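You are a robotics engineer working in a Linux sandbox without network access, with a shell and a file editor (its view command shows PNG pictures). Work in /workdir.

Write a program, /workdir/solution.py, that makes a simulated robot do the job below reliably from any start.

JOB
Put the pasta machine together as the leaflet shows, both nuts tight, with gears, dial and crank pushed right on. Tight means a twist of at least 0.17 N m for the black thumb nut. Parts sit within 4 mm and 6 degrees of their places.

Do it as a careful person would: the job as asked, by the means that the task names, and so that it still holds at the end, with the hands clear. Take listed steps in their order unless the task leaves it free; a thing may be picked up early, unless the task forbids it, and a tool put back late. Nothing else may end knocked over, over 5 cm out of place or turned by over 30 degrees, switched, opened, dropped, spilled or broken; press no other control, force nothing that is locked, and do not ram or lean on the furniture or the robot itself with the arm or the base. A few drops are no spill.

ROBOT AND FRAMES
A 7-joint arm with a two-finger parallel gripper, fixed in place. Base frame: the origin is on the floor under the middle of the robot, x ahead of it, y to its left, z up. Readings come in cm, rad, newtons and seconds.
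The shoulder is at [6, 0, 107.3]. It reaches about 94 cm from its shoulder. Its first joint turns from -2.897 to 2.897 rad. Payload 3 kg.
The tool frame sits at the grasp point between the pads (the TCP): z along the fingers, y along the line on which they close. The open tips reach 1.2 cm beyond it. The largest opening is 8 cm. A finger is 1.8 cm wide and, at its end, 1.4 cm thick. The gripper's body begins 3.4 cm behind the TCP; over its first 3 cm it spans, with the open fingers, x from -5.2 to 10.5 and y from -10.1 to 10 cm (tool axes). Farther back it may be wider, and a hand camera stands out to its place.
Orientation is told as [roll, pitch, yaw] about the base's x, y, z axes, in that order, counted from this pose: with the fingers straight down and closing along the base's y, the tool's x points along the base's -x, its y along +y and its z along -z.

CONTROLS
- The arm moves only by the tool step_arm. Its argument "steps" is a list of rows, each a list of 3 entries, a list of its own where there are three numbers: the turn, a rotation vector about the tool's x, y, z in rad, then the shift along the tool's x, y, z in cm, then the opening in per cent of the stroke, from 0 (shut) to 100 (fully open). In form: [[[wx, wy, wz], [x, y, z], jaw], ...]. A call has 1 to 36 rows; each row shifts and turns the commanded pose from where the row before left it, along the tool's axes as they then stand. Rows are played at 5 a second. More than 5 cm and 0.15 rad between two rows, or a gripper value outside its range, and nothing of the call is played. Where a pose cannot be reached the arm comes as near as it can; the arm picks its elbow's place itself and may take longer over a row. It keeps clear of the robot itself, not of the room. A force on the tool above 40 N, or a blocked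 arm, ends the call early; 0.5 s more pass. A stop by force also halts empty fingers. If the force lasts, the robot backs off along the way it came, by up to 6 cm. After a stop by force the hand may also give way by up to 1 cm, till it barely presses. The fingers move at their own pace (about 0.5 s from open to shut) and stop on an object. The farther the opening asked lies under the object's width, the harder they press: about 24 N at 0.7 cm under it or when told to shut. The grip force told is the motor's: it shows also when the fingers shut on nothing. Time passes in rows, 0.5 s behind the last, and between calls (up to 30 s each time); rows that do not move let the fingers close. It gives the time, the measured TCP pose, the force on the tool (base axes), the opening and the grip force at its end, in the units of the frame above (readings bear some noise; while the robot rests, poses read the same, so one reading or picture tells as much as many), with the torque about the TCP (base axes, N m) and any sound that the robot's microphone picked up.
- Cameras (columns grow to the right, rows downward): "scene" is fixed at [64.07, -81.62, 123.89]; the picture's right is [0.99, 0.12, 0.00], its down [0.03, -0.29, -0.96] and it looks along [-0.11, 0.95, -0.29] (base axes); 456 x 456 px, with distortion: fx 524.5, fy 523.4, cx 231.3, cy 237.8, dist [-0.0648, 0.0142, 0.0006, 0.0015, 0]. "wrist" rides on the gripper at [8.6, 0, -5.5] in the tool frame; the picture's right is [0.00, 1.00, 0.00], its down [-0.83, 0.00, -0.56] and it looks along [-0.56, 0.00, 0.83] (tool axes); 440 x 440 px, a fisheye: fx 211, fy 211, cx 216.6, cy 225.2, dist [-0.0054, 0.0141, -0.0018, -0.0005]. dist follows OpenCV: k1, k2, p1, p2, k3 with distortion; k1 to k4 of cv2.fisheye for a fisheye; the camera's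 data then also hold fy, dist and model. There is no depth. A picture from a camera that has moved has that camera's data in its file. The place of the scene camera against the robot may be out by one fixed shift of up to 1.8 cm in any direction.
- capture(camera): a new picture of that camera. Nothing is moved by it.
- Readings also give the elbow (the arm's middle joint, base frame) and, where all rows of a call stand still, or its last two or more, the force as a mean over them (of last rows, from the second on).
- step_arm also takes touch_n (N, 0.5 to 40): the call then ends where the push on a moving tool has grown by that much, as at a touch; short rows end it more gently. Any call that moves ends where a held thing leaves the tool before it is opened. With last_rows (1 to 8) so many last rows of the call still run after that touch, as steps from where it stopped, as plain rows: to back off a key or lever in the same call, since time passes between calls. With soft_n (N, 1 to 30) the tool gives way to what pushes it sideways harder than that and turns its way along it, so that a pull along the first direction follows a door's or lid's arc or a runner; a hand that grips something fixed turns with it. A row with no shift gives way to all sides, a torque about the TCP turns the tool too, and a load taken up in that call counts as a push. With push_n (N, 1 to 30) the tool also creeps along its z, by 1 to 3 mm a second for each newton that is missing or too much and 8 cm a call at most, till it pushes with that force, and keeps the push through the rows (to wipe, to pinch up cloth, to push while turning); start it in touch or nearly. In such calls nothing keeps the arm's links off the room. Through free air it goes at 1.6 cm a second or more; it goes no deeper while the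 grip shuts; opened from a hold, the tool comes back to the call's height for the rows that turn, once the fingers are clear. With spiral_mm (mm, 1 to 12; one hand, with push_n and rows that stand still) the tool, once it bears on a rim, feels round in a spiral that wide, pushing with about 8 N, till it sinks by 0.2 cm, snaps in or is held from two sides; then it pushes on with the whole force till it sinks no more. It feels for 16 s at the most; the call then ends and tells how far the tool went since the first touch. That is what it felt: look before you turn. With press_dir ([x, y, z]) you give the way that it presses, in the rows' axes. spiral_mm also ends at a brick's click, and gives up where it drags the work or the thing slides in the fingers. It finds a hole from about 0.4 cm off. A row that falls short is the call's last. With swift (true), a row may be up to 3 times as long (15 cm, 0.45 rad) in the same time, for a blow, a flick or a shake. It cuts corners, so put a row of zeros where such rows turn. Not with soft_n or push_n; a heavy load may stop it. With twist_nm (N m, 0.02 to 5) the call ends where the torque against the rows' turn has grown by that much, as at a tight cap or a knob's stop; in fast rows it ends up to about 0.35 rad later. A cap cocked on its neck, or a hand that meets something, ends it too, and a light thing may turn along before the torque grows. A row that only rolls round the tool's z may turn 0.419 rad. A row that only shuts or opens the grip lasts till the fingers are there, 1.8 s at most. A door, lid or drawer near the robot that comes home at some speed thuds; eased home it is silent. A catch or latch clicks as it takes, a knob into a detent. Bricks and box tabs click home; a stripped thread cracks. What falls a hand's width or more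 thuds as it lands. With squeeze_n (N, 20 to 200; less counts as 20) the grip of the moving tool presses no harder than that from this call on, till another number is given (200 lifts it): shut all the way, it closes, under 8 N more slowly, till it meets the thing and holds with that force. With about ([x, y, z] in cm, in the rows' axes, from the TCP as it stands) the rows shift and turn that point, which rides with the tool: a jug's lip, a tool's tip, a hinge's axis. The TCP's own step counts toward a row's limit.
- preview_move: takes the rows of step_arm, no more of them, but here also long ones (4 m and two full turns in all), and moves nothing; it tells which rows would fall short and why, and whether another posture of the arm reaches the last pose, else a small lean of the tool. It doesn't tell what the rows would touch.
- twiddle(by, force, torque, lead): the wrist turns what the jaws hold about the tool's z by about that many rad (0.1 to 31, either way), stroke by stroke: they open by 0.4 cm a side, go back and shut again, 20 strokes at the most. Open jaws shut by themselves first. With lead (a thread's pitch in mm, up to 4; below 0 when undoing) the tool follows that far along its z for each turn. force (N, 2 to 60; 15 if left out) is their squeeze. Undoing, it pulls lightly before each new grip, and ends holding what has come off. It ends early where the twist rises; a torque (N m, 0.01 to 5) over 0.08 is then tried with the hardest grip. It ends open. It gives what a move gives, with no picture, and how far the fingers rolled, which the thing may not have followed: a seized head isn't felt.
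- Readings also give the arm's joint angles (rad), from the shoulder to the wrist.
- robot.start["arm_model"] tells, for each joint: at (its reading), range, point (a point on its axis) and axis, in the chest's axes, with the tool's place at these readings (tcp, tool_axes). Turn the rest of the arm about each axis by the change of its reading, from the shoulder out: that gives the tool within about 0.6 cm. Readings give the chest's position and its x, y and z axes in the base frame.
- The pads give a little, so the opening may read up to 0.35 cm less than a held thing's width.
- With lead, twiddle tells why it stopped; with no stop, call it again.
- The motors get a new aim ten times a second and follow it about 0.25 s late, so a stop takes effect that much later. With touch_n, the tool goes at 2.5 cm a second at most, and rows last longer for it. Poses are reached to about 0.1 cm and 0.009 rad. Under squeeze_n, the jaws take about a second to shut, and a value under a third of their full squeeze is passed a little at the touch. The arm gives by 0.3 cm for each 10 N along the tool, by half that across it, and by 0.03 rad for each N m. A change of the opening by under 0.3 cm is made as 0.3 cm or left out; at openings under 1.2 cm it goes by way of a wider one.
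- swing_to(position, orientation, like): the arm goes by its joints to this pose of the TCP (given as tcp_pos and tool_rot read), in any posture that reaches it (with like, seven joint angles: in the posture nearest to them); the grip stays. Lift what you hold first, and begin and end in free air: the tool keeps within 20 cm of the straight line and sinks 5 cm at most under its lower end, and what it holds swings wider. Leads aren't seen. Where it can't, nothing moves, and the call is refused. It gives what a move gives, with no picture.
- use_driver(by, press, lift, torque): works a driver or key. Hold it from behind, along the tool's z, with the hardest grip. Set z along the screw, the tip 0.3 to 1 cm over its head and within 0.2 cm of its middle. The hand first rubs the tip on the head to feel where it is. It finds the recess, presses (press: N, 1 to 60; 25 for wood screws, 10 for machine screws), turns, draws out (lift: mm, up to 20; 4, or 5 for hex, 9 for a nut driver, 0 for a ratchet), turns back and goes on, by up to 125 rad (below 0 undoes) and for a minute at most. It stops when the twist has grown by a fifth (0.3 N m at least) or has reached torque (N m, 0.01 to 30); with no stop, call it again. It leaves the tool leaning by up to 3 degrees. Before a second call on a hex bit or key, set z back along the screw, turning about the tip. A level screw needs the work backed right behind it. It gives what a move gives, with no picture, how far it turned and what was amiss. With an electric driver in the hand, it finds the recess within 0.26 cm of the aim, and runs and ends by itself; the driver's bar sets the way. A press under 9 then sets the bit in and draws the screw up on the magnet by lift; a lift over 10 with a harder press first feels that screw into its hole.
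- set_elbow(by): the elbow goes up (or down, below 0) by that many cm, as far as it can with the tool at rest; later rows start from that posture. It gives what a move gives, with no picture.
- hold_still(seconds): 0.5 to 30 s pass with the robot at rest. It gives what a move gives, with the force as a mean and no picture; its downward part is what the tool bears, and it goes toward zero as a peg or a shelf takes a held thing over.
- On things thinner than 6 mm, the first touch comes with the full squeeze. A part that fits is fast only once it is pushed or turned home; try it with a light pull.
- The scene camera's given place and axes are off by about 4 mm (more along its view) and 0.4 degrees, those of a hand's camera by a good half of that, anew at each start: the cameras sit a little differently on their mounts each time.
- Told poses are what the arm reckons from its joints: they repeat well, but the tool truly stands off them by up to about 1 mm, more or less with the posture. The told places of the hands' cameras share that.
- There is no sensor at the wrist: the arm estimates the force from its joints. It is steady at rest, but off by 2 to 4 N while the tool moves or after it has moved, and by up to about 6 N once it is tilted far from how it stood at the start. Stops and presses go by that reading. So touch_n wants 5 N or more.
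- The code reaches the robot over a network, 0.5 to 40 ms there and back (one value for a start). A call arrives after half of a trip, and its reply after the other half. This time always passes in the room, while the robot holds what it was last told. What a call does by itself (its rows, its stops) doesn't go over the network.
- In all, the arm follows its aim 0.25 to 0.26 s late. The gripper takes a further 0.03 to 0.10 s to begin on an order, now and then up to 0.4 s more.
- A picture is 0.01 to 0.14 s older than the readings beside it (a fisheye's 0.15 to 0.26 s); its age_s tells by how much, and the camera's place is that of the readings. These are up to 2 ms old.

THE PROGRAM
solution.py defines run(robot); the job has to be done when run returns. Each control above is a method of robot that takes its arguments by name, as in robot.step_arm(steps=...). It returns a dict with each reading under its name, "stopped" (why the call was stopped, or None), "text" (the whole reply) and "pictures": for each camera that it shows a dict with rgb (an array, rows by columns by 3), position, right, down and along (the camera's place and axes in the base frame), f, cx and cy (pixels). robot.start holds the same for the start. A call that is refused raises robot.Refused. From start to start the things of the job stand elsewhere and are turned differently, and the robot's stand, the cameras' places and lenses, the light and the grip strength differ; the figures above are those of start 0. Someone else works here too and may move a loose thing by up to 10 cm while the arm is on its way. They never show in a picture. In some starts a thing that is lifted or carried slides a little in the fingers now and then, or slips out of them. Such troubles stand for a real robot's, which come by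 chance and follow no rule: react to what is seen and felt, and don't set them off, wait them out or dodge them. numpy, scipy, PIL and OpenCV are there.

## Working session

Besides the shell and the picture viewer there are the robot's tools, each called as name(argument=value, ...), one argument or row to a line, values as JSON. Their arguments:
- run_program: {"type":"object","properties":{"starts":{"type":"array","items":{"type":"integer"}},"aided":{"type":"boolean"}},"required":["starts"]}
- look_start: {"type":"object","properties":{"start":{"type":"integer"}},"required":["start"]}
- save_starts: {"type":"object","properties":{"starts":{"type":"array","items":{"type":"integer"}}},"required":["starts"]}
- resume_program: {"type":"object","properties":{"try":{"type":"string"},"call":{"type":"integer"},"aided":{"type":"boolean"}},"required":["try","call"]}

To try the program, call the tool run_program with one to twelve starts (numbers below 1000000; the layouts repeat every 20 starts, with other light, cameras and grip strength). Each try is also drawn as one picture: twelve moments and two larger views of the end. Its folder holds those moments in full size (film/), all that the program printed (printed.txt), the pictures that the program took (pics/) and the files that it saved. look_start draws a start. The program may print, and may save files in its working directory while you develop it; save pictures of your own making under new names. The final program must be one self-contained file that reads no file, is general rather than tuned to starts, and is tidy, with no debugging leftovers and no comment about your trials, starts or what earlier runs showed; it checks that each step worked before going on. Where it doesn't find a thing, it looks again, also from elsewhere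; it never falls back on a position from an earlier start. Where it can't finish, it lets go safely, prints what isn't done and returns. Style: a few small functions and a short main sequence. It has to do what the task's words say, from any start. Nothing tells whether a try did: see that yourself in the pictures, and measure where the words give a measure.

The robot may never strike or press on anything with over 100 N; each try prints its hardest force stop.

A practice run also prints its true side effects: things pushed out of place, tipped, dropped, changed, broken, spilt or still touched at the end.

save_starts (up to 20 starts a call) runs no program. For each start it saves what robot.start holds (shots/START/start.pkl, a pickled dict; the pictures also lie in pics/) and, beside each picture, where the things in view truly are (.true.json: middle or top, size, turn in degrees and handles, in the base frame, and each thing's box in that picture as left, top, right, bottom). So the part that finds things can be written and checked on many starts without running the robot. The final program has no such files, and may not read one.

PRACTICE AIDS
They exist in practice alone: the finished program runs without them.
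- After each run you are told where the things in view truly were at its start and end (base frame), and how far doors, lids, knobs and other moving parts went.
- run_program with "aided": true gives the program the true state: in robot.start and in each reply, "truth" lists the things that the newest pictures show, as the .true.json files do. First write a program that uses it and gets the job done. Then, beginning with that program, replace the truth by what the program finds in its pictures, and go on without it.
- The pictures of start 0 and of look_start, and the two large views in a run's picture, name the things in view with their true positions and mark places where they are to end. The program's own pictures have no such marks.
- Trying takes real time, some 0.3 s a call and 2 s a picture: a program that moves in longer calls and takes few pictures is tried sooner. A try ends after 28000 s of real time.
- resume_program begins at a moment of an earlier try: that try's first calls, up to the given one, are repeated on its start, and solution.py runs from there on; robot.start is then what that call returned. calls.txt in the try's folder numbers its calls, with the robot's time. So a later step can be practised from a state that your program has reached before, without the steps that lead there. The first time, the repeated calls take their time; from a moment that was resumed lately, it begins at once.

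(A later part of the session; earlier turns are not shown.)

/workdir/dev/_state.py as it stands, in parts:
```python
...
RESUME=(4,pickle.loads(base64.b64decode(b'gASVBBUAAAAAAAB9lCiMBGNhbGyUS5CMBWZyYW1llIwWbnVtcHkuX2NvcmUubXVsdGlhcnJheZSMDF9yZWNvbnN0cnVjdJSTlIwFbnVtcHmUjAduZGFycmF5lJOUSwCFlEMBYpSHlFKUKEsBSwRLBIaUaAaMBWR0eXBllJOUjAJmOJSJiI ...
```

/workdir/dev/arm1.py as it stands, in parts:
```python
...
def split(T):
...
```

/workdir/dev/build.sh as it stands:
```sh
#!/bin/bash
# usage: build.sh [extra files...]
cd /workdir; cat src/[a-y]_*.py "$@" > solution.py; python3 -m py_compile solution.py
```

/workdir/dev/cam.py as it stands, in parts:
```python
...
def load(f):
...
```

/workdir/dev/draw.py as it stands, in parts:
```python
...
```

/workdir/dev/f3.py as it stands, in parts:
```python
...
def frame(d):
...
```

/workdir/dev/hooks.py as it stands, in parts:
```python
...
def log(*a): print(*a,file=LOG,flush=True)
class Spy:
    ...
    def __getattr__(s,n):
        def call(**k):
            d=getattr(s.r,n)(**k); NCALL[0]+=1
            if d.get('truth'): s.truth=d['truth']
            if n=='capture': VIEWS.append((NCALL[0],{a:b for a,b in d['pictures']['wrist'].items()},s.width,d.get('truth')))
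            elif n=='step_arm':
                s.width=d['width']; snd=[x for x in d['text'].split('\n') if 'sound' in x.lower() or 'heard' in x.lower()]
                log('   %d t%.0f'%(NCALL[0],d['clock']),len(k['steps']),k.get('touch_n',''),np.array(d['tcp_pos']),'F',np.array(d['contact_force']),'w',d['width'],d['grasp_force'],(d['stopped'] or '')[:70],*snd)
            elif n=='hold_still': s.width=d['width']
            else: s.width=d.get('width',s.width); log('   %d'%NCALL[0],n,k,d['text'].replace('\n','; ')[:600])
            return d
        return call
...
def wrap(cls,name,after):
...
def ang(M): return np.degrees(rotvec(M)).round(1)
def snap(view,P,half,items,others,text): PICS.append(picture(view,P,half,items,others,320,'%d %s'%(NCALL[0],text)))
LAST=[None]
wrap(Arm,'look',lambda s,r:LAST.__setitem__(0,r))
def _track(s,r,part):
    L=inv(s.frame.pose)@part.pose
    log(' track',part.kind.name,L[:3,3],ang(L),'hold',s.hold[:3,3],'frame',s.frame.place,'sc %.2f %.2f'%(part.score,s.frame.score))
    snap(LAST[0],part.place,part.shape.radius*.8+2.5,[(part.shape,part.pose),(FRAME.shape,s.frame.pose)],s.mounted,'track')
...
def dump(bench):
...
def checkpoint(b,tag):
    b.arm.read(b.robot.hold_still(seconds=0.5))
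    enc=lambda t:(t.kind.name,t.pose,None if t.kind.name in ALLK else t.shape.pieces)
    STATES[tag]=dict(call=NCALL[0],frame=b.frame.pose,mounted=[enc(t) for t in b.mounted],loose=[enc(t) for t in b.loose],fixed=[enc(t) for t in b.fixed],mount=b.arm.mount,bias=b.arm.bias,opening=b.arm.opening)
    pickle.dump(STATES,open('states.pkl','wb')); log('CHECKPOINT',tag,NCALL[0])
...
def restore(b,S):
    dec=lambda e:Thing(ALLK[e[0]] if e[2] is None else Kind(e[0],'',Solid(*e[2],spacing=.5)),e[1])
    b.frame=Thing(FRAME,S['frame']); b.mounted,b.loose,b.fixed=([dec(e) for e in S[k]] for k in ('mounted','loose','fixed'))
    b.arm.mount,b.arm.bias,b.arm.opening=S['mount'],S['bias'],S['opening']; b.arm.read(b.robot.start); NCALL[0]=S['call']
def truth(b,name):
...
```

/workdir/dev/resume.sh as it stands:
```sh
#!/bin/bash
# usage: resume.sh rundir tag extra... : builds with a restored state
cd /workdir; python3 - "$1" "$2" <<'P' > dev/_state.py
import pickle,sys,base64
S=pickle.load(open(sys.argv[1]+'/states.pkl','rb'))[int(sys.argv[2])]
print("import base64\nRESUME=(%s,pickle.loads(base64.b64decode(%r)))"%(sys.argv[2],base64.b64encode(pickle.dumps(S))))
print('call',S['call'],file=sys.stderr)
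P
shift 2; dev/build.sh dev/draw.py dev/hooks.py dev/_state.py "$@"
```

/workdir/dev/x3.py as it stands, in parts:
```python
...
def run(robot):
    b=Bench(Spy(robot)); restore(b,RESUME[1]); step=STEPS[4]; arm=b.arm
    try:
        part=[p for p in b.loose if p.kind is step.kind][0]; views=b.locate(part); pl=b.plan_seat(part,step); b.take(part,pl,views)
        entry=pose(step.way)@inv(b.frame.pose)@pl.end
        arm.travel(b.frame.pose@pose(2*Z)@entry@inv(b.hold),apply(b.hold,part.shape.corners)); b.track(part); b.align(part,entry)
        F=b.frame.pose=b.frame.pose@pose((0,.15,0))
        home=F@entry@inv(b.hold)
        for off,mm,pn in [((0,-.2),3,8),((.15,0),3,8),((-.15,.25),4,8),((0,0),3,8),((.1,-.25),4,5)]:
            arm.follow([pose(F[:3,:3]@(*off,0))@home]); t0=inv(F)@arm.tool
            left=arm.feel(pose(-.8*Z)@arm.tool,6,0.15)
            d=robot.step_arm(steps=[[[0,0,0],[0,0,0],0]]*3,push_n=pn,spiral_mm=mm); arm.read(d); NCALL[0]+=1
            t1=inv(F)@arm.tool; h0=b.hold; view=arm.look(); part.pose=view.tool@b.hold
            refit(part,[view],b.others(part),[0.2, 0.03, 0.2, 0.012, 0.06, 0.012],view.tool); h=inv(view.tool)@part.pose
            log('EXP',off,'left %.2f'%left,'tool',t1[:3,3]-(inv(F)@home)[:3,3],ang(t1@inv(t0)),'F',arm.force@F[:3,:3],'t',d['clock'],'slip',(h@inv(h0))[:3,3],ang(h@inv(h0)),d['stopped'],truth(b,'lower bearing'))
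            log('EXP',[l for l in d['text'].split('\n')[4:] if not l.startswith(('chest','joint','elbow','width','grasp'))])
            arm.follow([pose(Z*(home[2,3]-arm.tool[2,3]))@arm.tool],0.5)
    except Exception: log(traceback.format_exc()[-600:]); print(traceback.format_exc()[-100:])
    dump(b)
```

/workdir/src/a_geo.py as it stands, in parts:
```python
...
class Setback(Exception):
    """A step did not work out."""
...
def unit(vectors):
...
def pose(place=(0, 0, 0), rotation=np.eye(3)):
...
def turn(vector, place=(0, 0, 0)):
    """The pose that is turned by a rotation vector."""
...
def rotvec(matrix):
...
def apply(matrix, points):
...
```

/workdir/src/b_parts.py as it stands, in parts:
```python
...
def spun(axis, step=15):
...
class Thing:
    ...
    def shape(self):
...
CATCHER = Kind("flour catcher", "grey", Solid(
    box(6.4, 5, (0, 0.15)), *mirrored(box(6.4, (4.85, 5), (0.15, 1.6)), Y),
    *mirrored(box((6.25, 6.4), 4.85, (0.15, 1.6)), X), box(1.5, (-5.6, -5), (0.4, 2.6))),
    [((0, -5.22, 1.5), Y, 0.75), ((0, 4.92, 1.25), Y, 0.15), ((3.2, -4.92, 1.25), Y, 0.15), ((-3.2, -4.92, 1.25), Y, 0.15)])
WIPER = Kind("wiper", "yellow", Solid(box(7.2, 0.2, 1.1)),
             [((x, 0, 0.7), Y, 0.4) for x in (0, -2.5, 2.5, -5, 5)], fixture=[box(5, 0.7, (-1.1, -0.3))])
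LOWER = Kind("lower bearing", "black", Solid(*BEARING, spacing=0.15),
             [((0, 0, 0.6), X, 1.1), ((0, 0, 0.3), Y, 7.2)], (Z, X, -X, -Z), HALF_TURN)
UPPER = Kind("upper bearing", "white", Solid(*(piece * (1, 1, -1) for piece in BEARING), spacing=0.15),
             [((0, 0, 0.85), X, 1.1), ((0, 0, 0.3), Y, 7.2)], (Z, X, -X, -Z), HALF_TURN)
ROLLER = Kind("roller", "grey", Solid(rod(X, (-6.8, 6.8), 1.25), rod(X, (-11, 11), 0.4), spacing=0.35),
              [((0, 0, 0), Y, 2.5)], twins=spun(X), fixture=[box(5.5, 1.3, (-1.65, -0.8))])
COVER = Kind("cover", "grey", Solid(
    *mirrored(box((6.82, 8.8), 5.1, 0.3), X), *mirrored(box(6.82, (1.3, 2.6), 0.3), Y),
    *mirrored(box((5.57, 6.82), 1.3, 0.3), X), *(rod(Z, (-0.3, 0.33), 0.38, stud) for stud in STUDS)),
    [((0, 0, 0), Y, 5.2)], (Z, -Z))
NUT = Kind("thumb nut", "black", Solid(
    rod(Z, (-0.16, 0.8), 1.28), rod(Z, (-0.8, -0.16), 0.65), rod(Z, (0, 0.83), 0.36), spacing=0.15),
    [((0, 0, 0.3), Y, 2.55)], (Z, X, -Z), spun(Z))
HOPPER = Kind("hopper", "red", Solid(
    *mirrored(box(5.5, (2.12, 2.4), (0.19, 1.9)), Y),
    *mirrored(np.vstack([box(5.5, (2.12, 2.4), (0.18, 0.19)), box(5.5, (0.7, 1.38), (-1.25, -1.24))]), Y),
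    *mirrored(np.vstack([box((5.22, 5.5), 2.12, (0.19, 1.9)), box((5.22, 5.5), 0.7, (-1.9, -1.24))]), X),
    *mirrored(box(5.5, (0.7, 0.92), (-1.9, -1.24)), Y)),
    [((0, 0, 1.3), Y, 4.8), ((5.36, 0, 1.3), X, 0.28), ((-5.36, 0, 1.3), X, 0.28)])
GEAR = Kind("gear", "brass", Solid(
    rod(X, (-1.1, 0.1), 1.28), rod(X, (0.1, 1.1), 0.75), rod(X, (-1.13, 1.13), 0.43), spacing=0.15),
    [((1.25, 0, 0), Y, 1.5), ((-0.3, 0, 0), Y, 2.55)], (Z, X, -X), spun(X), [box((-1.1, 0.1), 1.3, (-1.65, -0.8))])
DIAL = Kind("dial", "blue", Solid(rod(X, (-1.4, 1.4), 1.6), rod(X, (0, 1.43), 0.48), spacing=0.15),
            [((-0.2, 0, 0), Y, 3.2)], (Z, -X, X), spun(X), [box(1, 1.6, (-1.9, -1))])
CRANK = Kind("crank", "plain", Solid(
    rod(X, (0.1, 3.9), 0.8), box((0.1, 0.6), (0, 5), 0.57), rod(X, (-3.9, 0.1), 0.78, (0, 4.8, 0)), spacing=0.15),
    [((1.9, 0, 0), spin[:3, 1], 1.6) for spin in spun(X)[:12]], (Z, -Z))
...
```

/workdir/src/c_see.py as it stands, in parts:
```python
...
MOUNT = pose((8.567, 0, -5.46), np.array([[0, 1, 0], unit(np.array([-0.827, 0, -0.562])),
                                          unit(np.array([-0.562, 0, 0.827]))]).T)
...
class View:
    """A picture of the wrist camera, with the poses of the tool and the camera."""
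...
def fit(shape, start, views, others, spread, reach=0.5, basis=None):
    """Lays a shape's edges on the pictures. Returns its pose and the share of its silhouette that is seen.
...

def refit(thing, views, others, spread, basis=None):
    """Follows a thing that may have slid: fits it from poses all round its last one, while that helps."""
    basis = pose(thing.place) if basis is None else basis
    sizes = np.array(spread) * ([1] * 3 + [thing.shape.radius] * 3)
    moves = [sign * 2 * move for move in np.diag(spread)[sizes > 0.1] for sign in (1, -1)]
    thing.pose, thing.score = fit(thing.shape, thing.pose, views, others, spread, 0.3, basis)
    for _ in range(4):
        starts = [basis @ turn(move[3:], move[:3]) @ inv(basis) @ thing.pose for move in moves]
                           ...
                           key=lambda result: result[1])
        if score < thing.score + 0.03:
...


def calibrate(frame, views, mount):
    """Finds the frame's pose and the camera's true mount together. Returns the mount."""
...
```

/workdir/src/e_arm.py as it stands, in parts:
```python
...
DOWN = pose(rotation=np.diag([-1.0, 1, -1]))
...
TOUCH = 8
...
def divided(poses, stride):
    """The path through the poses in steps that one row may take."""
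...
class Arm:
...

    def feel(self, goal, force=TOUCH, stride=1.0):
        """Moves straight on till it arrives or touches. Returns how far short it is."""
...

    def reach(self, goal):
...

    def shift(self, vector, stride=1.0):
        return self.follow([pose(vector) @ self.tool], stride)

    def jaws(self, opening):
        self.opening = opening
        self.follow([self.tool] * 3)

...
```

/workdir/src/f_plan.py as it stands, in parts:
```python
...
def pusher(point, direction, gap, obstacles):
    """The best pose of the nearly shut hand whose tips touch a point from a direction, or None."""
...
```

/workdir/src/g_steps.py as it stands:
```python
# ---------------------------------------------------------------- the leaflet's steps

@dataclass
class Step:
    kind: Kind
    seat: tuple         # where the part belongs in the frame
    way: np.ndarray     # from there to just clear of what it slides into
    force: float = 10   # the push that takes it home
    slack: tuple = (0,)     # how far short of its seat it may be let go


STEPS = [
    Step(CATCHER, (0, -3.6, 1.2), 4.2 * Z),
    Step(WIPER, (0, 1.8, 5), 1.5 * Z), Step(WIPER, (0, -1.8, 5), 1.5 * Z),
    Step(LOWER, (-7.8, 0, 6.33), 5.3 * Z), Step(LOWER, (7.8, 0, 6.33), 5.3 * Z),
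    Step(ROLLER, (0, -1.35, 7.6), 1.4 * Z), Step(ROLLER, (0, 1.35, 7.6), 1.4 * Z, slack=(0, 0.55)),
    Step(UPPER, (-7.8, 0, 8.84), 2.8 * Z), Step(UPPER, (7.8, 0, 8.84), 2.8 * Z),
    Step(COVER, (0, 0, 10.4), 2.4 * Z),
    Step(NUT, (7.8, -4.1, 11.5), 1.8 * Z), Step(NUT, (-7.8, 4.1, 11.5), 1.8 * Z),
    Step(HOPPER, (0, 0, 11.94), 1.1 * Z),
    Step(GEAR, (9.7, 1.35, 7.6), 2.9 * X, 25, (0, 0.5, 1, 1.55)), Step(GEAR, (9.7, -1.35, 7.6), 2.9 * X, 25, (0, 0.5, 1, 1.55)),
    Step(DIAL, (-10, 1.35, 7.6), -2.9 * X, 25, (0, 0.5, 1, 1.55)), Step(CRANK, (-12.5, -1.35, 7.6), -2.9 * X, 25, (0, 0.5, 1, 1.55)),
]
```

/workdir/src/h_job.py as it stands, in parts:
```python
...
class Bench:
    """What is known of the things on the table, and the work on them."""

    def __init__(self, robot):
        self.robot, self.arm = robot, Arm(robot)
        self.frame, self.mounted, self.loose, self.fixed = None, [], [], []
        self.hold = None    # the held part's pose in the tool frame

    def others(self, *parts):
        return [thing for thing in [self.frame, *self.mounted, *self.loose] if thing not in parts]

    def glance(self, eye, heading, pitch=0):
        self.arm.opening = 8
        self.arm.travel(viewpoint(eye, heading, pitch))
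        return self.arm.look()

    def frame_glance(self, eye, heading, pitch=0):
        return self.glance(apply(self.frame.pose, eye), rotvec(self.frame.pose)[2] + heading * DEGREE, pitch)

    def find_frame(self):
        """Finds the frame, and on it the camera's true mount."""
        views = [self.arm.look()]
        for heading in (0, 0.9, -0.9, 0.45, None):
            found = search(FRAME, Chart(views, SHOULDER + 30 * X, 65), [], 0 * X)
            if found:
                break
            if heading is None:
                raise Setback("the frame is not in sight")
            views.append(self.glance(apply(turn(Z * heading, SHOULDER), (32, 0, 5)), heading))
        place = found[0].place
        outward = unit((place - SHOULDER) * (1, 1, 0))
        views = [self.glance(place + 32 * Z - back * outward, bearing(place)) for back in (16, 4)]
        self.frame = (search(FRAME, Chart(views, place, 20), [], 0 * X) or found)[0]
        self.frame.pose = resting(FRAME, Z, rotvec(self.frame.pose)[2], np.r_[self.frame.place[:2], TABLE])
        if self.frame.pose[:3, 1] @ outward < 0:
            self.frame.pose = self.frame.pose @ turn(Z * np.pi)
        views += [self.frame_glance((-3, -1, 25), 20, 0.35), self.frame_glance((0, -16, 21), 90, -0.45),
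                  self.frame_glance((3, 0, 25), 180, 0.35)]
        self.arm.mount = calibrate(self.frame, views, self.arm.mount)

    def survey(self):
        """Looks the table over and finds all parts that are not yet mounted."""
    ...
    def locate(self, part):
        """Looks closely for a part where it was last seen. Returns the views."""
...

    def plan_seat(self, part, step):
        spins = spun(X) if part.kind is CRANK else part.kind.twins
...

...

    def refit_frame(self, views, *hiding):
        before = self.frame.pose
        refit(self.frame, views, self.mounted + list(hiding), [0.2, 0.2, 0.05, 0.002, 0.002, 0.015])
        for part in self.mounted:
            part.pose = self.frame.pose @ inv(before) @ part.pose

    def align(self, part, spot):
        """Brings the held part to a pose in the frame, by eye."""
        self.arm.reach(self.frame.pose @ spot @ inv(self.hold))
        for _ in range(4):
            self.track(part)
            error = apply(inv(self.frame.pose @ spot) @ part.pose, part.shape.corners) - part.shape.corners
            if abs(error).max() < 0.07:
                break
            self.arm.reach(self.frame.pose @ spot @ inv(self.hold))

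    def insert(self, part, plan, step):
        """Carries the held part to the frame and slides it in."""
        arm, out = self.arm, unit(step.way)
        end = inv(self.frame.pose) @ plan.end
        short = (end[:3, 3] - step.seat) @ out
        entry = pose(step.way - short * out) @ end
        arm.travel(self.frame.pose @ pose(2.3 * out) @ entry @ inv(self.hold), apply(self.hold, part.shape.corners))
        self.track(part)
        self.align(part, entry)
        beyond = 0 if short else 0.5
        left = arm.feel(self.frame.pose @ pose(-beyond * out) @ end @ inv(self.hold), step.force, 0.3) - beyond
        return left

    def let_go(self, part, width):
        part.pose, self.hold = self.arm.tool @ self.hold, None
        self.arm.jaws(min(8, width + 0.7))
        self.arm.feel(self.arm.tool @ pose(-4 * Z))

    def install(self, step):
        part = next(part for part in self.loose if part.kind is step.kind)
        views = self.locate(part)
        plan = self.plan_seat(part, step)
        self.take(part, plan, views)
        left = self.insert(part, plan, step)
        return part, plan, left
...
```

```bash
cd /workdir; python3 - <<'E'
p='src/c_see.py'; s=open(p).read()
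a=s.index("def refit("); b=s.index("def calibrate(")
s=s[:a]+'''def refit(thing, views, others, spread, slides, basis=None):
    """Follows a thing that may have moved: fits it from where it was and from slides off that, while they help."""
    basis = pose(thing.place) if basis is None else basis
    thing.pose, thing.score = fit(thing.shape, thing.pose, views, others, spread, 0.25, basis)
    for _ in range(5):
        results = []
        for slide in [sign * move for move in np.diag(slides) if move.any() for sign in (1, -1)]:
            start = basis @ turn(slide[3:], slide[:3]) @ inv(basis) @ thing.pose
            place, score = fit(thing.shape, start, views, others, np.maximum(spread, abs(slide) / 4), 0.25, basis)
            results.append((score - (0.1 if slide[3:].any() else 0.03), score, place))
        merit, score, place = max(results, key=lambda result: result[0])
        if merit < thing.score:
            break
        thing.pose, thing.score = place, score


'''+s[b:]
open(p,'w').write(s)

p='src/e_arm.py'; s=open(p).read()
a=s.index("    def __init__(self, robot):"); b=s.index("    def feel(")
s=s[:a]+'''    def __init__(self, robot):
        self.robot, self.mount, self.bias = robot, MOUNT, np.zeros(3)
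        self.read(robot.start)
        self.opening = self.width

    def read(self, reply, aim=None):
        """Takes in a reply. The aim is the commanded pose, which the tool misses by a little."""
        attitude = Rotation.from_euler("xyz", reply["tool_rot"]).as_matrix()
        self.tool = self.aim = pose(reply["tcp_pos"] + self.bias, attitude) @ DOWN
        self.width = reply["width"]
        if aim is not None and not reply["stopped"]:
            miss = inv(aim) @ self.tool
            self.aim = aim @ turn(rotvec(miss) / 4, miss[:3, 3] / 4)
        return reply["stopped"]

    def look(self):
        view = View(self.robot.capture(camera="wrist")["pictures"]["wrist"], self.width, self.mount)
        offset = view.tool[:3, 3] - self.tool[:3, 3]
        self.bias, self.tool, self.aim = self.bias + offset, view.tool, pose(offset) @ self.aim
        return view

    def follow(self, poses, stride=4.0, **options):
        """Moves through the poses and comes to rest. Returns why it was stopped, if it was."""
        path = divided([self.aim, *poses, poses[-1], poses[-1]], stride)
        for first in range(0, len(path) - 1, 36):
            stretch = path[first:first + 37]
            moves = [inv(start) @ end for start, end in zip(stretch, stretch[1:])]
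            rows = [[rotvec(move).tolist(), move[:3, 3].tolist(), min(100, self.opening / 0.08)] for move in moves]
            if stopped := self.read(self.robot.step_arm(steps=rows, **options), stretch[-1]):
                return stopped

    def grope(self, direction):
        """Presses on lightly and feels round in a spiral till what it holds slips in."""
        self.follow([self.aim], push_n=8, spiral_mm=4, press_dir=(direction @ self.tool[:3, :3]).tolist())

'''+s[b:]
s=s.replace('''    def shift(self, vector, stride=1.0):
        return self.follow([pose(vector) @ self.tool], stride)
''','''    def shift(self, vector):
        return self.feel(pose(vector) @ self.aim, 25)
''').replace("self.follow([self.tool] * 3)","self.follow([self.aim] * 3)")
s=s.replace("        self.opening = opening\n","        self.opening = float(opening)\n")
open(p,'w').write(s)

p='src/g_steps.py'
open(p,'w').write('''# ---------------------------------------------------------------- the leaflet's steps

@dataclass
class Step:
    kind: Kind
    seat: tuple                     # where the part belongs in the frame
    way: np.ndarray                 # from where it is let go to just clear of what it slides into
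    drops: tuple = (0 * X,)         # where it may be let go, from its seat; fingers push it the rest of the way
    shove: tuple = ()               # the point of it that they push on, and the direction
    force: float = TOUCH            # the push that takes it home


def shaft_step(kind, x, y, back):
    """A part that is pushed onto a roller's shaft by its back."""
    out = np.sign(x) * X
    return Step(kind, (x, y, 7.6), 2.9 * out, [short * out for short in (0, 0.5, 1, 1.55)], (back * X, -out), 25)


STEPS = [
    Step(CATCHER, (0, 0.05, 1.2), 4.2 * Z, [-3.6 * Y], ((0, -5.6, 1.6), Y)),
    Step(WIPER, (0, 1.8, 4.95), 1.6 * Z), Step(WIPER, (0, -1.8, 4.95), 1.6 * Z),
    Step(LOWER, (-7.8, 0, 6.33), 5.3 * Z), Step(LOWER, (7.8, 0, 6.33), 5.3 * Z),
    Step(ROLLER, (0, -1.35, 7.6), 1.4 * Z), Step(ROLLER, (0, 1.35, 7.6), 1.4 * Z, [0 * Z, 0.55 * Z]),
    Step(UPPER, (-7.8, 0, 8.84), 2.8 * Z), Step(UPPER, (7.8, 0, 8.84), 2.8 * Z),
    Step(COVER, (0, 0, 10.4), 2.4 * Z),
    Step(NUT, (7.8, -4.1, 11.5), 1.8 * Z), Step(NUT, (-7.8, 4.1, 11.5), 1.8 * Z),
    Step(HOPPER, (0, 0, 11.94), 1.1 * Z),
    shaft_step(GEAR, 9.7, 1.35, 1.1), shaft_step(GEAR, 9.7, -1.35, 1.1),
    shaft_step(DIAL, -10, 1.35, -1.4), shaft_step(CRANK, -12.5, -1.35, 0.1),
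]


''')

p='src/h_job.py'; s=open(p).read()
a=s.index("    def plan_seat(")
s=s[:a]+'''    def refit_frame(self, views, *hiding):
        before = self.frame.pose
        self.frame.pose = turn(Z * rotvec(before)[2], np.r_[before[:2, 3], self.level])
        refit(self.frame, views, self.mounted + list(hiding), [0.1, 0.1, 0.01, 1e-4, 1e-4, 0.01], [0.4, 0.4, 0, 0, 0, 0.04])
        for part in self.mounted:
            part.pose = self.frame.pose @ inv(before) @ part.pose

    def plan_seat(self, part, step):
        spins = spun(X) if part.kind is CRANK else part.kind.twins
        ends = [self.frame.pose @ pose(step.seat + drop) @ spin for drop in step.drops for spin in spins]
        fees = np.repeat(norm(step.drops, axis=1), len(spins)) * 0.5
        steepest = 0.01 if part.kind is NUT else 1.0
        return plan(part, ends, self.frame.pose[:3, :3] @ step.way, self.others(part) + self.fixed, steepest, fees)

    def take(self, part, plan, views):
        """Grips a part as planned and lifts it."""
        arm, grip = self.arm, plan.grip
        arm.opening = min(8, grip.width + 0.6 + min(1.4, 2 * max(0, plan.room - 0.3)))
        arm.travel(plan.start @ grip.tool @ pose(-4 * Z))
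        view = arm.look()
        part.pose, _ = fit(part.shape, plan.start, [*views, view], self.others(part), [0.15] * 3 + [0.02] * 3, 0.3)
        arm.reach(part.pose @ grip.tool @ pose(-0.8 * Z))
        arm.reach(part.pose @ grip.tool)
        arm.jaws(0)
        if not -0.45 < arm.width - grip.width < 0.25:
            raise Setback(f"the {part.kind.name} is not in the fingers")
        miss = inv(arm.tool) @ part.pose @ grip.tool
        self.hold = turn(rotvec(miss) * Y, miss[:3, 3] * (X + Z)) @ inv(grip.tool)
        arm.shift(3 * Z)

    def track(self, part, views):
        """Takes one more picture, and measures the held part and the frame."""
        views.append(self.arm.look())
        part.pose = self.arm.tool @ self.hold
        refit(part, views[-1:], self.others(part), [0.05, 0.02, 0.05, 0.003, 0.002, 0.003], [0.3, 0, 0.3, 0, 0.07, 0],
              self.arm.tool)
        self.hold = inv(self.arm.tool) @ part.pose
        self.refit_frame(views[-2:], part)

    def holding_at(self, spot):
        """The tool pose that brings the held part to a pose in the frame."""
        return self.frame.pose @ spot @ inv(self.hold)

    def insert(self, part, plan, step):
        """Carries the held part to the frame and slides it in."""
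        arm, out, views = self.arm, unit(step.way), []
        end = inv(self.frame.pose) @ plan.end
        short = (end[:3, 3] - step.seat) @ out
        entry = pose(step.way - short * out) @ end
        if step.kind is LOWER:
            end = pose(0.07 * np.sign(step.seat[0]) * X) @ end
        goal = pose((0 if short else -0.4) * out) @ end
        arm.travel(self.holding_at(pose(2.3 * out) @ entry), apply(self.hold, part.shape.corners))
        for attempt in range(3):
            self.track(part, views)
            arm.reach(self.holding_at(entry))
            self.track(part, views)
            arm.reach(self.holding_at(entry))
            arm.feel(self.holding_at(goal), TOUCH, 0.3)
            if self.lacking(end, out) > 0.3:
                arm.grope(self.frame.pose[:3, :3] @ -out)
            if self.lacking(end, out) < 0.3 or step.shove or step.kind is NUT:
                return
            arm.shift(self.frame.pose[:3, :3] @ out * (norm(step.way) + 1 - self.lacking(end, out)))
            views = []
        raise Setback(f"the {part.kind.name} does not go in")

    def lacking(self, end, out):
        return ((inv(self.frame.pose) @ self.arm.tool @ self.hold)[:3, 3] - end[:3, 3]) @ out

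    def let_go(self, part, width):
        part.pose, self.hold = self.arm.tool @ self.hold, None
        self.arm.jaws(min(8, width + 0.7))
        self.arm.feel(self.arm.aim @ pose(-4 * Z))

    def inspect(self, part, step):
        """Looks at a part on the frame. Returns how far it is from its seat."""
        views = [self.frame_glance((step.seat[0] + side, -11, 22.5), 90) for side in (-6, 6)]
        before = self.frame.pose
        self.refit_frame(views, part)
        part.pose = self.frame.pose @ inv(before) @ part.pose
        refit(part, views, self.others(part), [0.1] * 3 + [0.01] * 3, [0.4] * 3 + [0.5 / part.shape.radius] * 3,
              pose(part.place, self.frame.pose[:3, :3]))
        return apply(inv(self.frame.pose), part.place) - step.seat

    def push(self, part, step):
        """Pushes a part home with the finger tips."""
        arm, gap = self.arm, 1.0 if step.force > TOUCH else 0.0
        point, direction = apply(self.frame.pose, np.add(step.seat, step.shove[0])), self.frame.pose[:3, :3] @ step.shove[1]
        tool = pusher(point, direction, gap, self.others(part) + self.fixed)
        if tool is None:
            raise Setback(f"there is no room to push the {part.kind.name}")
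        travel = (apply(self.frame.pose, step.seat) - part.place) @ direction
        start = pose(-(travel + 1.2) * direction) @ tool
        arm.opening = gap
        arm.travel(start @ pose(-3 * Z))
        arm.reach(start)
        arm.feel(pose((0.6 if gap else 0) * direction) @ tool, step.force, 0.3)
        part.pose = pose(direction * min(travel, travel + (arm.tool - tool)[:3, 3] @ direction)) @ part.pose
        arm.shift(-1.5 * direction)

    def tighten(self):
        for _ in range(6):
            reply = self.robot.twiddle(by=31, torque=0.3, lead=1.0)
            self.arm.read(reply)
            if reply["stopped"]:
                break

    def install(self, step):
        part = next(part for part in self.loose if part.kind is step.kind)
        views = self.locate(part)
        plan = self.plan_seat(part, step)
        self.take(part, plan, views)
        self.insert(part, plan, step)
        if step.kind is NUT:
            self.tighten()
            self.hold = inv(self.arm.tool) @ self.frame.pose @ pose(step.seat)
        self.let_go(part, plan.grip.width)
        self.inspect(part, step)
        if step.shove:
            self.push(part, step)
            self.inspect(part, step)
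        self.loose.remove(part)
        self.mounted.append(part)
'''
s=s.replace("        self.arm.mount = calibrate(self.frame, views, self.arm.mount)\n","        self.arm.mount = calibrate(self.frame, views, self.arm.mount)\n        self.level = self.frame.place[2]\n")
open(p,'w').write(s)

p='dev/hooks.py'; s=open(p).read()
s=s.replace("def _track(s,r,part):\n    L=inv(s.frame.pose)@part.pose","def _track(s,r,part,views):\n    L=inv(s.frame.pose)@part.pose")
s=s.replace("L[:3,3],ang(L),'hold'","L[:3,3],tilt(part,L),'hold'")
s=s.replace("opening=b.arm.opening)","opening=b.arm.opening,level=b.level)").replace("NCALL[0]=S['call']","NCALL[0]=S['call']; b.level=S.get('level',74.5)")
s=s.replace("len(k['steps']),k.get('touch_n','')","len(k['steps']),k.get('touch_n','spiral' if 'spiral_mm' in k else '')")
s=s.replace("d['text'].replace('\\n','; ')[:600]","[l for l in d['text'].split('\\n') if not l.startswith(('chest','joint','elbow','truth'))]")
s+='''
def tilt(part,L): return min((ang(L@t) for t in part.kind.twins),key=norm)
def _insp(s,r,part,step):
    log(' INSPECT',part.kind.name,'off',r,tilt(part,inv(s.frame.pose)@part.pose),'sc %.2f %.2f'%(part.score,s.frame.score),s.frame.place,truth(s,part.kind.name))
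    snap(LAST[0],part.place,part.shape.radius*.8+2.5,[(part.shape,part.pose)],s.others(part),'inspect')
wrap(Bench,'inspect',_insp)
wrap(Bench,'lacking',lambda s,r,*a:log(' lacking %.2f'%r))
MISS=[]
def _read(s,r,reply,aim=None):
    if aim is not None and not r: MISS.append(np.r_[s.tool[:3,3]-aim[:3,3],ang(s.tool@inv(aim))])
wrap(Arm,'read',_read)
'''
open(p,'w').write(s)
E
cat > dev/x2.py <<'E'
def run(robot):
    b=Bench(Spy(robot)); first=0
    try:
        if 'RESUME' in globals(): first=RESUME[0]; restore(b,RESUME[1])
        else: b.find_frame(); b.survey()
        for i,step in list(enumerate(STEPS))[first:]:
            checkpoint(b,i); log('STEP',step.kind.name)
            b.install(step)
    except Exception: log(traceback.format_exc()[-600:]); print(traceback.format_exc()[-100:])
    log('MISS',np.mean(MISS,0),np.std(MISS,0),np.percentile(np.abs(MISS),[50,90],axis=0))
    dump(b)
E
dev/build.sh dev/draw.py dev/hooks.py dev/x2.py
```

```text
(no output)
```

run_program(
  starts=[22,24],
  aided=true,
)

```text
start 22: the program ran to its end; ended at 574 s after 256 calls; force stops 0; side effects: none; picture: runs/018_start22/film.png
truly, at the start (base frame, cm): pasta machine frame middle [37.0, 32.5, 80.6], turned -21.0 degrees; lower bearing middle [18.3, 54.2, 76.5], turned -176.0 degrees; upper bearing middle [13.1, 71.2, 76.5], turned 134.0 degrees; roller wiper middle [22.6, 61.5, 76.4], turned -45.0 degrees; pasta roller middle [69.7, 13.5, 76.9], turned -146.0 degrees; brass gear middle [51.0, 10.5, 76.9], turned 119.0 degrees; lower bearing middle [10.5, 44.5, 76.5], turned -96.0 degrees; upper bearing middle [22.3, 50.6, 76.5], turned -45.0 degrees; roller wiper middle [26.2, 65.1, 76.4], turned -45.0 degrees; pasta roller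 middle [74.8, 16.6, 76.9], turned -146.0 degrees; brass gear middle [54.1, 5.4, 76.9], turned 119.0 degrees; thickness dial middle [5.4, 51.9, 77.2], turned 133.0 degrees; pasta crank middle [10.6, 60.0, 76.9], turned -135.0 degrees; roller cover middle [61.4, 10.7, 76.4], turned -58.0 degrees; feed hopper middle [56.2, 40.7, 77.2], turned -45.0 degrees; flour catcher middle [44.5, 52.3, 76.6], turned -45.0 degrees
truly, at the end (base frame, cm): pasta machine frame middle [37.2, 32.9, 80.6], turned -21.0 degrees; lower bearing middle [44.5, 30.2, 80.7], turned 159.0 degrees; upper bearing middle [27.0, 61.9, 77.3], turned 142.0 degrees; roller wiper middle [37.8, 34.6, 79.4], turned -21.0 degrees; pasta roller middle [37.7, 34.3, 81.9], turned -111.0 degrees; brass gear middle [51.0, 10.5, 76.9], turned 165.0 degrees; lower bearing middle [29.9, 35.7, 80.7], turned 159.0 degrees; upper bearing middle [29.9, 35.7, 83.2], turned -21.0 degrees; pasta roller middle [36.7, 31.7, 81.9], turned 69.0 degrees; brass gear middle [54.1, 5.4, 76.9], turned 163.0 degrees; thickness dial middle [5.4, 51.9, 77.2], turned -135.0 degrees; pasta crank middle [10.6, 60.0, 76.9], turned -135.0 degrees; roller cover middle [61.4, 10.7, 76.4], turned -58.0 degrees; feed hopper middle [56.2, 40.7, 77.2], turned -45.0 degrees; flour catcher middle [37.1, 32.5, 77.0], turned -21.0 degrees; black thumb nut middle [53.4, -1.8, 75.4], turned -74.0 degrees
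etback: stopped in row 12: the held thing left the tool; the commanded pose is now the measured one

start 24: the program ran to its end; ended at 317 s after 129 calls; force stops 0; side effects: none; picture: runs/018_start24/film.png
truly, at the start (base frame, cm): pasta machine frame middle [47.3, 33.7, 80.6], turned -44.0 degrees; lower bearing middle [25.1, 53.4, 76.5], turned 157.0 degrees; upper bearing middle [23.1, 71.0, 76.5], turned -69.0 degrees; roller wiper middle [31.4, 61.7, 76.4], turned -49.0 degrees; pasta roller middle [71.8, 17.3, 76.9], turned -133.0 degrees; brass gear middle [54.2, 10.2, 76.9], turned 132.0 degrees; lower bearing middle [23.1, 44.6, 76.5], turned -49.0 degrees; upper bearing middle [32.3, 50.8, 76.5], turned 111.0 degrees; roller wiper middle [35.2, 65.0, 76.4], turned -49.0 degrees; pasta roller middle [76.0, 21.6, 76.9], turned -133.0 degrees; brass gear middle [58.4, 5.9, 76.9], turned 131.0 degrees; thickness dial middle [13.5, 53.3, 77.2], turned 132.0 degrees; pasta crank middle [19.3, 61.0, 76.9], turned -139.0 degrees; roller cover middle [64.3, 12.7, 76.4], turned -45.0 degrees; feed hopper middle [63.3, 40.7, 77.2], turned -45.0 degrees; flour catcher middle [51.6, 52.3, 76.6], turned -45.0 degrees
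truly, at the end (base frame, cm): pasta machine frame middle [47.7, 34.1, 80.6], turned -44.0 degrees; lower bearing middle [25.4, 60.4, 76.5], turned 156.0 degrees; upper bearing middle [23.1, 71.0, 76.5], turned -69.0 degrees; roller wiper middle [48.4, 34.9, 79.5], turned -42.0 degrees; pasta roller middle [71.8, 17.3, 76.9], turned -133.0 degrees; brass gear middle [54.2, 10.2, 76.9], turned 132.0 degrees; lower bearing middle [23.1, 44.6, 76.5], turned -49.0 degrees; upper bearing middle [32.3, 50.8, 76.5], turned 111.0 degrees; roller wiper middle [45.8, 32.1, 78.5], turned -42.0 degrees; pasta roller middle [76.0, 21.6, 76.9], turned -133.0 degrees; brass gear middle [58.4, 5.9, 76.9], turned 131.0 degrees; thickness dial middle [13.6, 53.4, 77.2], turned -145.0 degrees; pasta crank middle [19.4, 61.0, 76.9], turned -139.0 degrees; roller cover middle [64.3, 12.7, 76.4], turned -45.0 degrees; feed hopper middle [63.3, 40.7, 77.2], turned -45.0 degrees; flour catcher middle [47.5, 33.8, 77.0], turned -44.0 degrees
part.kind.name} is not in the fingers")
<run_path>.Setback: the lower bearing is not in the fingers
```

```bash
cd /workdir; for r in runs/018* runs/019*; do echo $r; grep -E "INSPECT|Setb|Error|MISS|NONE|plan|spiral|twiddle" $r/log.txt | tr -s ' ' | cut -c1-260; done
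```

```text
runs/018_start22
 plan flour catcher w 0.75 tcp in part [-0. -5.22 1.8 ] picktilt 1 room 0.86 lean [-0. -0.] cam [1. 0.] end [-0. -3.55 1.2 ]
 INSPECT flour catcher off [ 0.09 -3.61 0.25] [ 0.7 -0.5 0.3] sc 0.74 0.84 [36.99 32.38 74.43] TRUE frame [37.0, 32.5] -21.0 | [ 0.11 -3.92 2.8 ] y0 t3
 INSPECT flour catcher off [ 0.08 -0.01 -0.38] [0.5 0.1 0. ] sc 0.91 0.63 [37.17 32.88 74.43] TRUE frame [37.2, 33.0] -21.0 | [ 0.05 -0.41 2.5 ] y0 t0
 plan wiper w 0.4 tcp in part [-0. 0. 1.3] picktilt 1 room 0.50 lean [-0. -0.] cam [1. 0.] end [0. 1.8 4.95]
 INSPECT wiper off [-0.04 -0.04 0.12] [ 0.5 -0.1 0.2] sc 0.77 0.81 [37.21 32.95 74.43] TRUE frame [37.2, 33.0] -21.0 | [-0.05 1.8 4.9 ] y0 t0
 plan wiper w 0.4 tcp in part [-0. 0. 1.3] picktilt 2 room 0.45 lean [-0. -0.] cam [1. 0.] end [ 0. -1.8 4.95]
 INSPECT wiper off [-0.01 -0.14 0.41] [ 0.9 0.2 -0.1] sc 0.86 0.82 [37.23 32.96 74.44] TRUE frame [37.2, 33.0] -21.0 | [-0.05 1.8 4.9 ] y0 t0; [ 0.05 -1.8 4.9 ] y0 t0
 plan lower bearing w 1.1 tcp in part [ 0. -0.08 0.89] picktilt 15 room 0.88 lean [ 0. -15.] cam [ 0. -1.] end [-7.8 0. 6.33]
 135 t327 3 spiral [29.84 35.73 81.62] F [-0.7 -0.1 2.4] w 1.09 27.6 stopped in row 3: it sank and bears again, or is held from two sides; 
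 INSPECT lower bearing off [-0.04 0.02 0.06] [-0.5 0.5 0.2] sc 0.65 0.90 [37.25 32.9 74.43] TRUE frame [37.2, 32.9] -21.0 | [-7.82 -0. 6.2 ] y180 t0
 plan lower bearing w 1.1 tcp in part [-0. 0. 0.9] picktilt 0 room 1.00 lean [-0. 0.] cam [ 0. -1.] end [ 7.8 -0. 6.33]
 161 t383 3 spiral [44.53 30.17 81.62] F [-0.8 -0.4 0.1] w 1.05 27.4 stopped in row 3: it sank and bears again, or is held from two sides; 
 INSPECT lower bearing off [ 0.03 0.05 -0.01] [0.1 0. 0.3] sc 0.69 0.80 [37.19 32.88 74.44] TRUE frame [37.2, 32.9] -21.0 | [7.78 0.1 6.2 ] y180 t0; [-7.82 -0. 6.2 ] y180 t0
 plan roller w 2.5 tcp in part [-0. 0. 0.6] picktilt 1 room 0.44 lean [-0. -0.] cam [-1. 0.] end [-0. -1.35 7.6 ]
 INSPECT roller off [-0.01 -0.02 -0.01] [ 0.1 0.1 -0.1] sc 0.65 0.85 [37.19 32.87 74.43] TRUE frame [37.2, 32.9] -21.0 | [-0.05 1.8 4.9 ] y0 t0; [-0.08 -1.74 4.9 ] y0 t0; [-0.04 -1.3 7.4 ] y90 t90
 plan roller w 2.5 tcp in part [-0. 0. 0.8] picktilt 0 room 0.52 lean [-0. 30.] cam [1. 0.] end [0. 1.35 8.15]
 INSPECT roller off [ 0.08 -0.04 0.05] [-0. -0.3 -0. ] sc 0.70 0.83 [37.21 32.89 74.43] TRUE frame [37.2, 32.9] -21.0 | [-0.05 1.8 4.9 ] y0 t0; [-0.03 1.49 7.4 ] y-90 t90; [-0.08 -1.74 4.9 ] y0 t0; [-0.04 -1.3 7.4 ] y90 t90
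 plan upper bearing w 1.1 tcp in part [-0. 0. 1.45] picktilt 0 room 1.00 lean [0. 0.] cam [ 0. -1.] end [-7.8 0. 8.84]
 INSPECT upper bearing off [-0.01 -0.05 0.03] [-0.1 -0.1 -0.1] sc 0.81 0.86 [37.27 32.92 74.43] TRUE frame [37.2, 32.9] -21.0 | [7.78 0.1 6.2 ] y180 t0; [-7.82 -0. 6.2 ] y180 t0; [-7.82 -0. 8.7 ] y0 t0
 plan upper bearing w 1.1 tcp in part [-0. 0. 1.45] picktilt 1 room 1.00 lean [ 0. -0.] cam [ 0. -1.] end [7.8 0. 8.84]
 self.insert(part, plan, step)
 raise Setback(stopped or "the arm can't get there")
<run_path>.Setback: stopped in row 12: the held thing left the tool; the commanded pose is now the measured one
MISS [ 0. -0. -0.01 -0.01 -0.01 -0.01] [0.04 0.04 0.06 0.17 0.17 0.14] [[0.02 0.03 0.03 0.1 0.1 0.1 ]
runs/018_start24
 plan flour catcher w 0.75 tcp in part [-0.08 -5.22 1.79] picktilt 15 room 0.54 lean [-15. 0.] cam [1. 0.] end [-0. -3.55 1.2 ]
 51 t143 3 spiral [41.21 27.42 77.46] F [-1.8 -0.8 1.4] w 0.88 30.4 stopped in row 3: it sank and bears again, or is held from two sides; 
 INSPECT flour catcher off [ 0.01 -3.57 -0.42] [0.6 0.4 0.7] sc 0.72 0.83 [47.37 33.71 74.36] TRUE frame [47.3, 33.7] -44.0 | [ 0. -3.89 2.5 ] y1 t0
 INSPECT flour catcher off [-0.03 0.58 -0.54] [ 0.4 -0. 0.2] sc 0.76 0.42 [47.42 33.71 74.36] TRUE frame [47.7, 34.2] -44.0 | [ 0.06 -0.5 2.5 ] y0 t0
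 plan wiper w 0.4 tcp in part [-0. 0. 1.3] picktilt 2 room 0.40 lean [-0. -0.] cam [1. 0.] end [0. 1.8 4.95]
 86 t226 3 spiral [48.27 34.91 80.79] F [-2.4 -0.8 1.4] w 0.32 30.8 stopped in row 3: it sank and bears again, or is held from two sides; 
 INSPECT wiper off [-0.01 -0.33 0.15] [ 0.6 -7.5 2. ] sc 0.80 0.45 [47.43 33.78 74.36] TRUE frame [47.7, 34.2] -44.0 | [0.02 0.99 5. ] y2 t8
 plan wiper w 0.4 tcp in part [-0. 0. 1.3] picktilt 3 room 0.53 lean [-0. -0.] cam [1. 0.] end [ 0. -1.8 4.95]
 112 t283 3 spiral [45.76 32.17 79.66] F [-1.9 -0.1 2.4] w 0.32 31.2 stopped in row 3: it sank and bears again, or is held from two sides; 
 INSPECT wiper off [ 0.04 -0.4 -0.9 ] [0.2 0.4 1.7] sc 0.86 0.41 [47.39 33.76 74.36] TRUE frame [47.7, 34.1] -44.0 | [-0.05 1.06 5. ] y2 t8; [ 0.02 -2.76 4. ] y2 t0
 plan lower bearing w 1.1 tcp in part [-0. 0. 0.9] picktilt 0 room 0.99 lean [ 0. -0.] cam [-0. 1.] end [-7.8 -0. 6.33]
 self.take(part, plan, views)
 raise Setback(f"the {part.kind.name} is not in the fingers")
<run_path>.Setback: the lower bearing is not in the fingers
MISS [ 0. -0. 0.01 -0.02 0.02 0. ] [0.06 0.04 0.05 0.14 0.11 0.17] [[0.04 0.03 0.03 0.1 0.1 0.1 ]
runs/019*grep: runs/019*/log.txt: No such file or directory
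```

```bash
cd /workdir
ls shots/0 shots/0/pics; python3 -c "
import json,glob
for f in glob.glob('shots/0/pics/*.true.json'):
    d=json.load(open(f)); print(f,type(d), list(d)[:5] if isinstance(d,dict) else [x['name'] for x in d]); 
"; sed -n '/STEP flour/,/STEP wiper/p' runs/018_start24/log.txt | tail -16 | cut -c1-170; grep -B8 -A1 "left the tool" runs/018_start22/log.txt | head -12 | cut -c1-170
```

```text
shots/0:
pics
start.pkl

shots/0/pics:
000_scene.json
000_scene.png
000_scene.true.json
000_wrist.json
000_wrist.png
000_wrist.true.json
shots/0/pics/000_wrist.true.json <class 'dict'> ['time_s', 'things']
shots/0/pics/000_scene.true.json <class 'dict'> ['time_s', 'things']
 lacking 0.02
   52 t145 5  [41.2  27.43 77.46] F [-1.1 -0.4  0.5] w 1.48 0.0 
   53 t147 7 8 [40.48 28.09 81.29] F [-2.   1.  -0.1] w 1.48 0.2 
   54 t152 22  [41.32 36.16 91.47] F [-1.5 -0.6  0.7] w 8.0 0.1 
   56 t155 9  [49.96 27.75 91.32] F [-2.8 -0.6  1.4] w 8.0 0.0 
 INSPECT flour catcher off [ 0.01 -3.57 -0.42] [0.6 0.4 0.7] sc 0.72 0.83 [47.37 33.71 74.36] TRUE frame [47.3, 33.7] -44.0 | [ 0.   -3.89  2.5 ] y1 t0
   58 t161 17  [39.11 25.35 90.86] F [-1.8  0.5  1.3] w 0.0 24.2 
   59 t166 12 8 [39.07 25.34 80.86] F [-0.6  0.7  1.4] w 0.0 24.3 
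   60 t168 5 8 [39.1  25.36 77.98] F [-2.2 -0.7  1.1] w 0.0 24.2 
   61 t172 18 8 [42.47 28.82 77.96] F [-3.1 -0.1  0.3] w 0.0 24.3 
   62 t174 4 25 [41.45 27.69 77.91] F [-1.9 -0.1  1. ] w 0.0 24.4 
   63 t179 22  [41.33 36.17 91.36] F [-1.1 -1.7  0.1] w 7.99 0.1 
   65 t181 9  [49.96 27.82 91.36] F [-1.8  0.   1. ] w 7.99 0.0 
 INSPECT flour catcher off [-0.03  0.58 -0.54] [ 0.4 -0.   0.2] sc 0.76 0.42 [47.42 33.71 74.36] TRUE frame [47.7, 34.2] -44.0 | [ 0.06 -0.5   2.5 ] y0 t0
CHECKPOINT 1 67
STEP wiper
 locate upper bearing [13.13 71.14 76.59] tilt 1.0
 plan upper bearing w 1.1 tcp in part [-0.    0.    1.45] picktilt 1 room 1.00 lean [ 0. -0.] cam [ 0. -1.] end [7.8  0.   8.84]
   249 t560 11  [13.08 71.32 90.89] F [-0.9 -0.1  0.5] w 3.11 0.1 
   250 t564 11 8 [13.08 71.22 82.01] F [-1.4 -0.9  1.6] w 3.11 0.1 
   252 t566 6 8 [13.14 71.22 78.79] F [-1.  -1.1  2.5] w 3.11 0.0 
   253 t568 3 8 [13.07 71.18 77.99] F [-1.  -1.2  2.1] w 3.11 0.0 
   254 t569 5  [13.08 71.19 78.03] F [-0.5 -1.2  2.6] w 1.02 28.2 
   255 t571 6 25 [13.07 71.25 81.02] F [-0.6 -0.9 -0.8] w 1.02 28.3 
   256 t574 31  [28.88 59.87 92.42] F [ 0.  -1.5  0.7] w 0.0 21.1 stopped in row 12: the held thing left the tool; the commanded pose is heard: thud
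in run
--
  File "solution.py", line 984, in install
```

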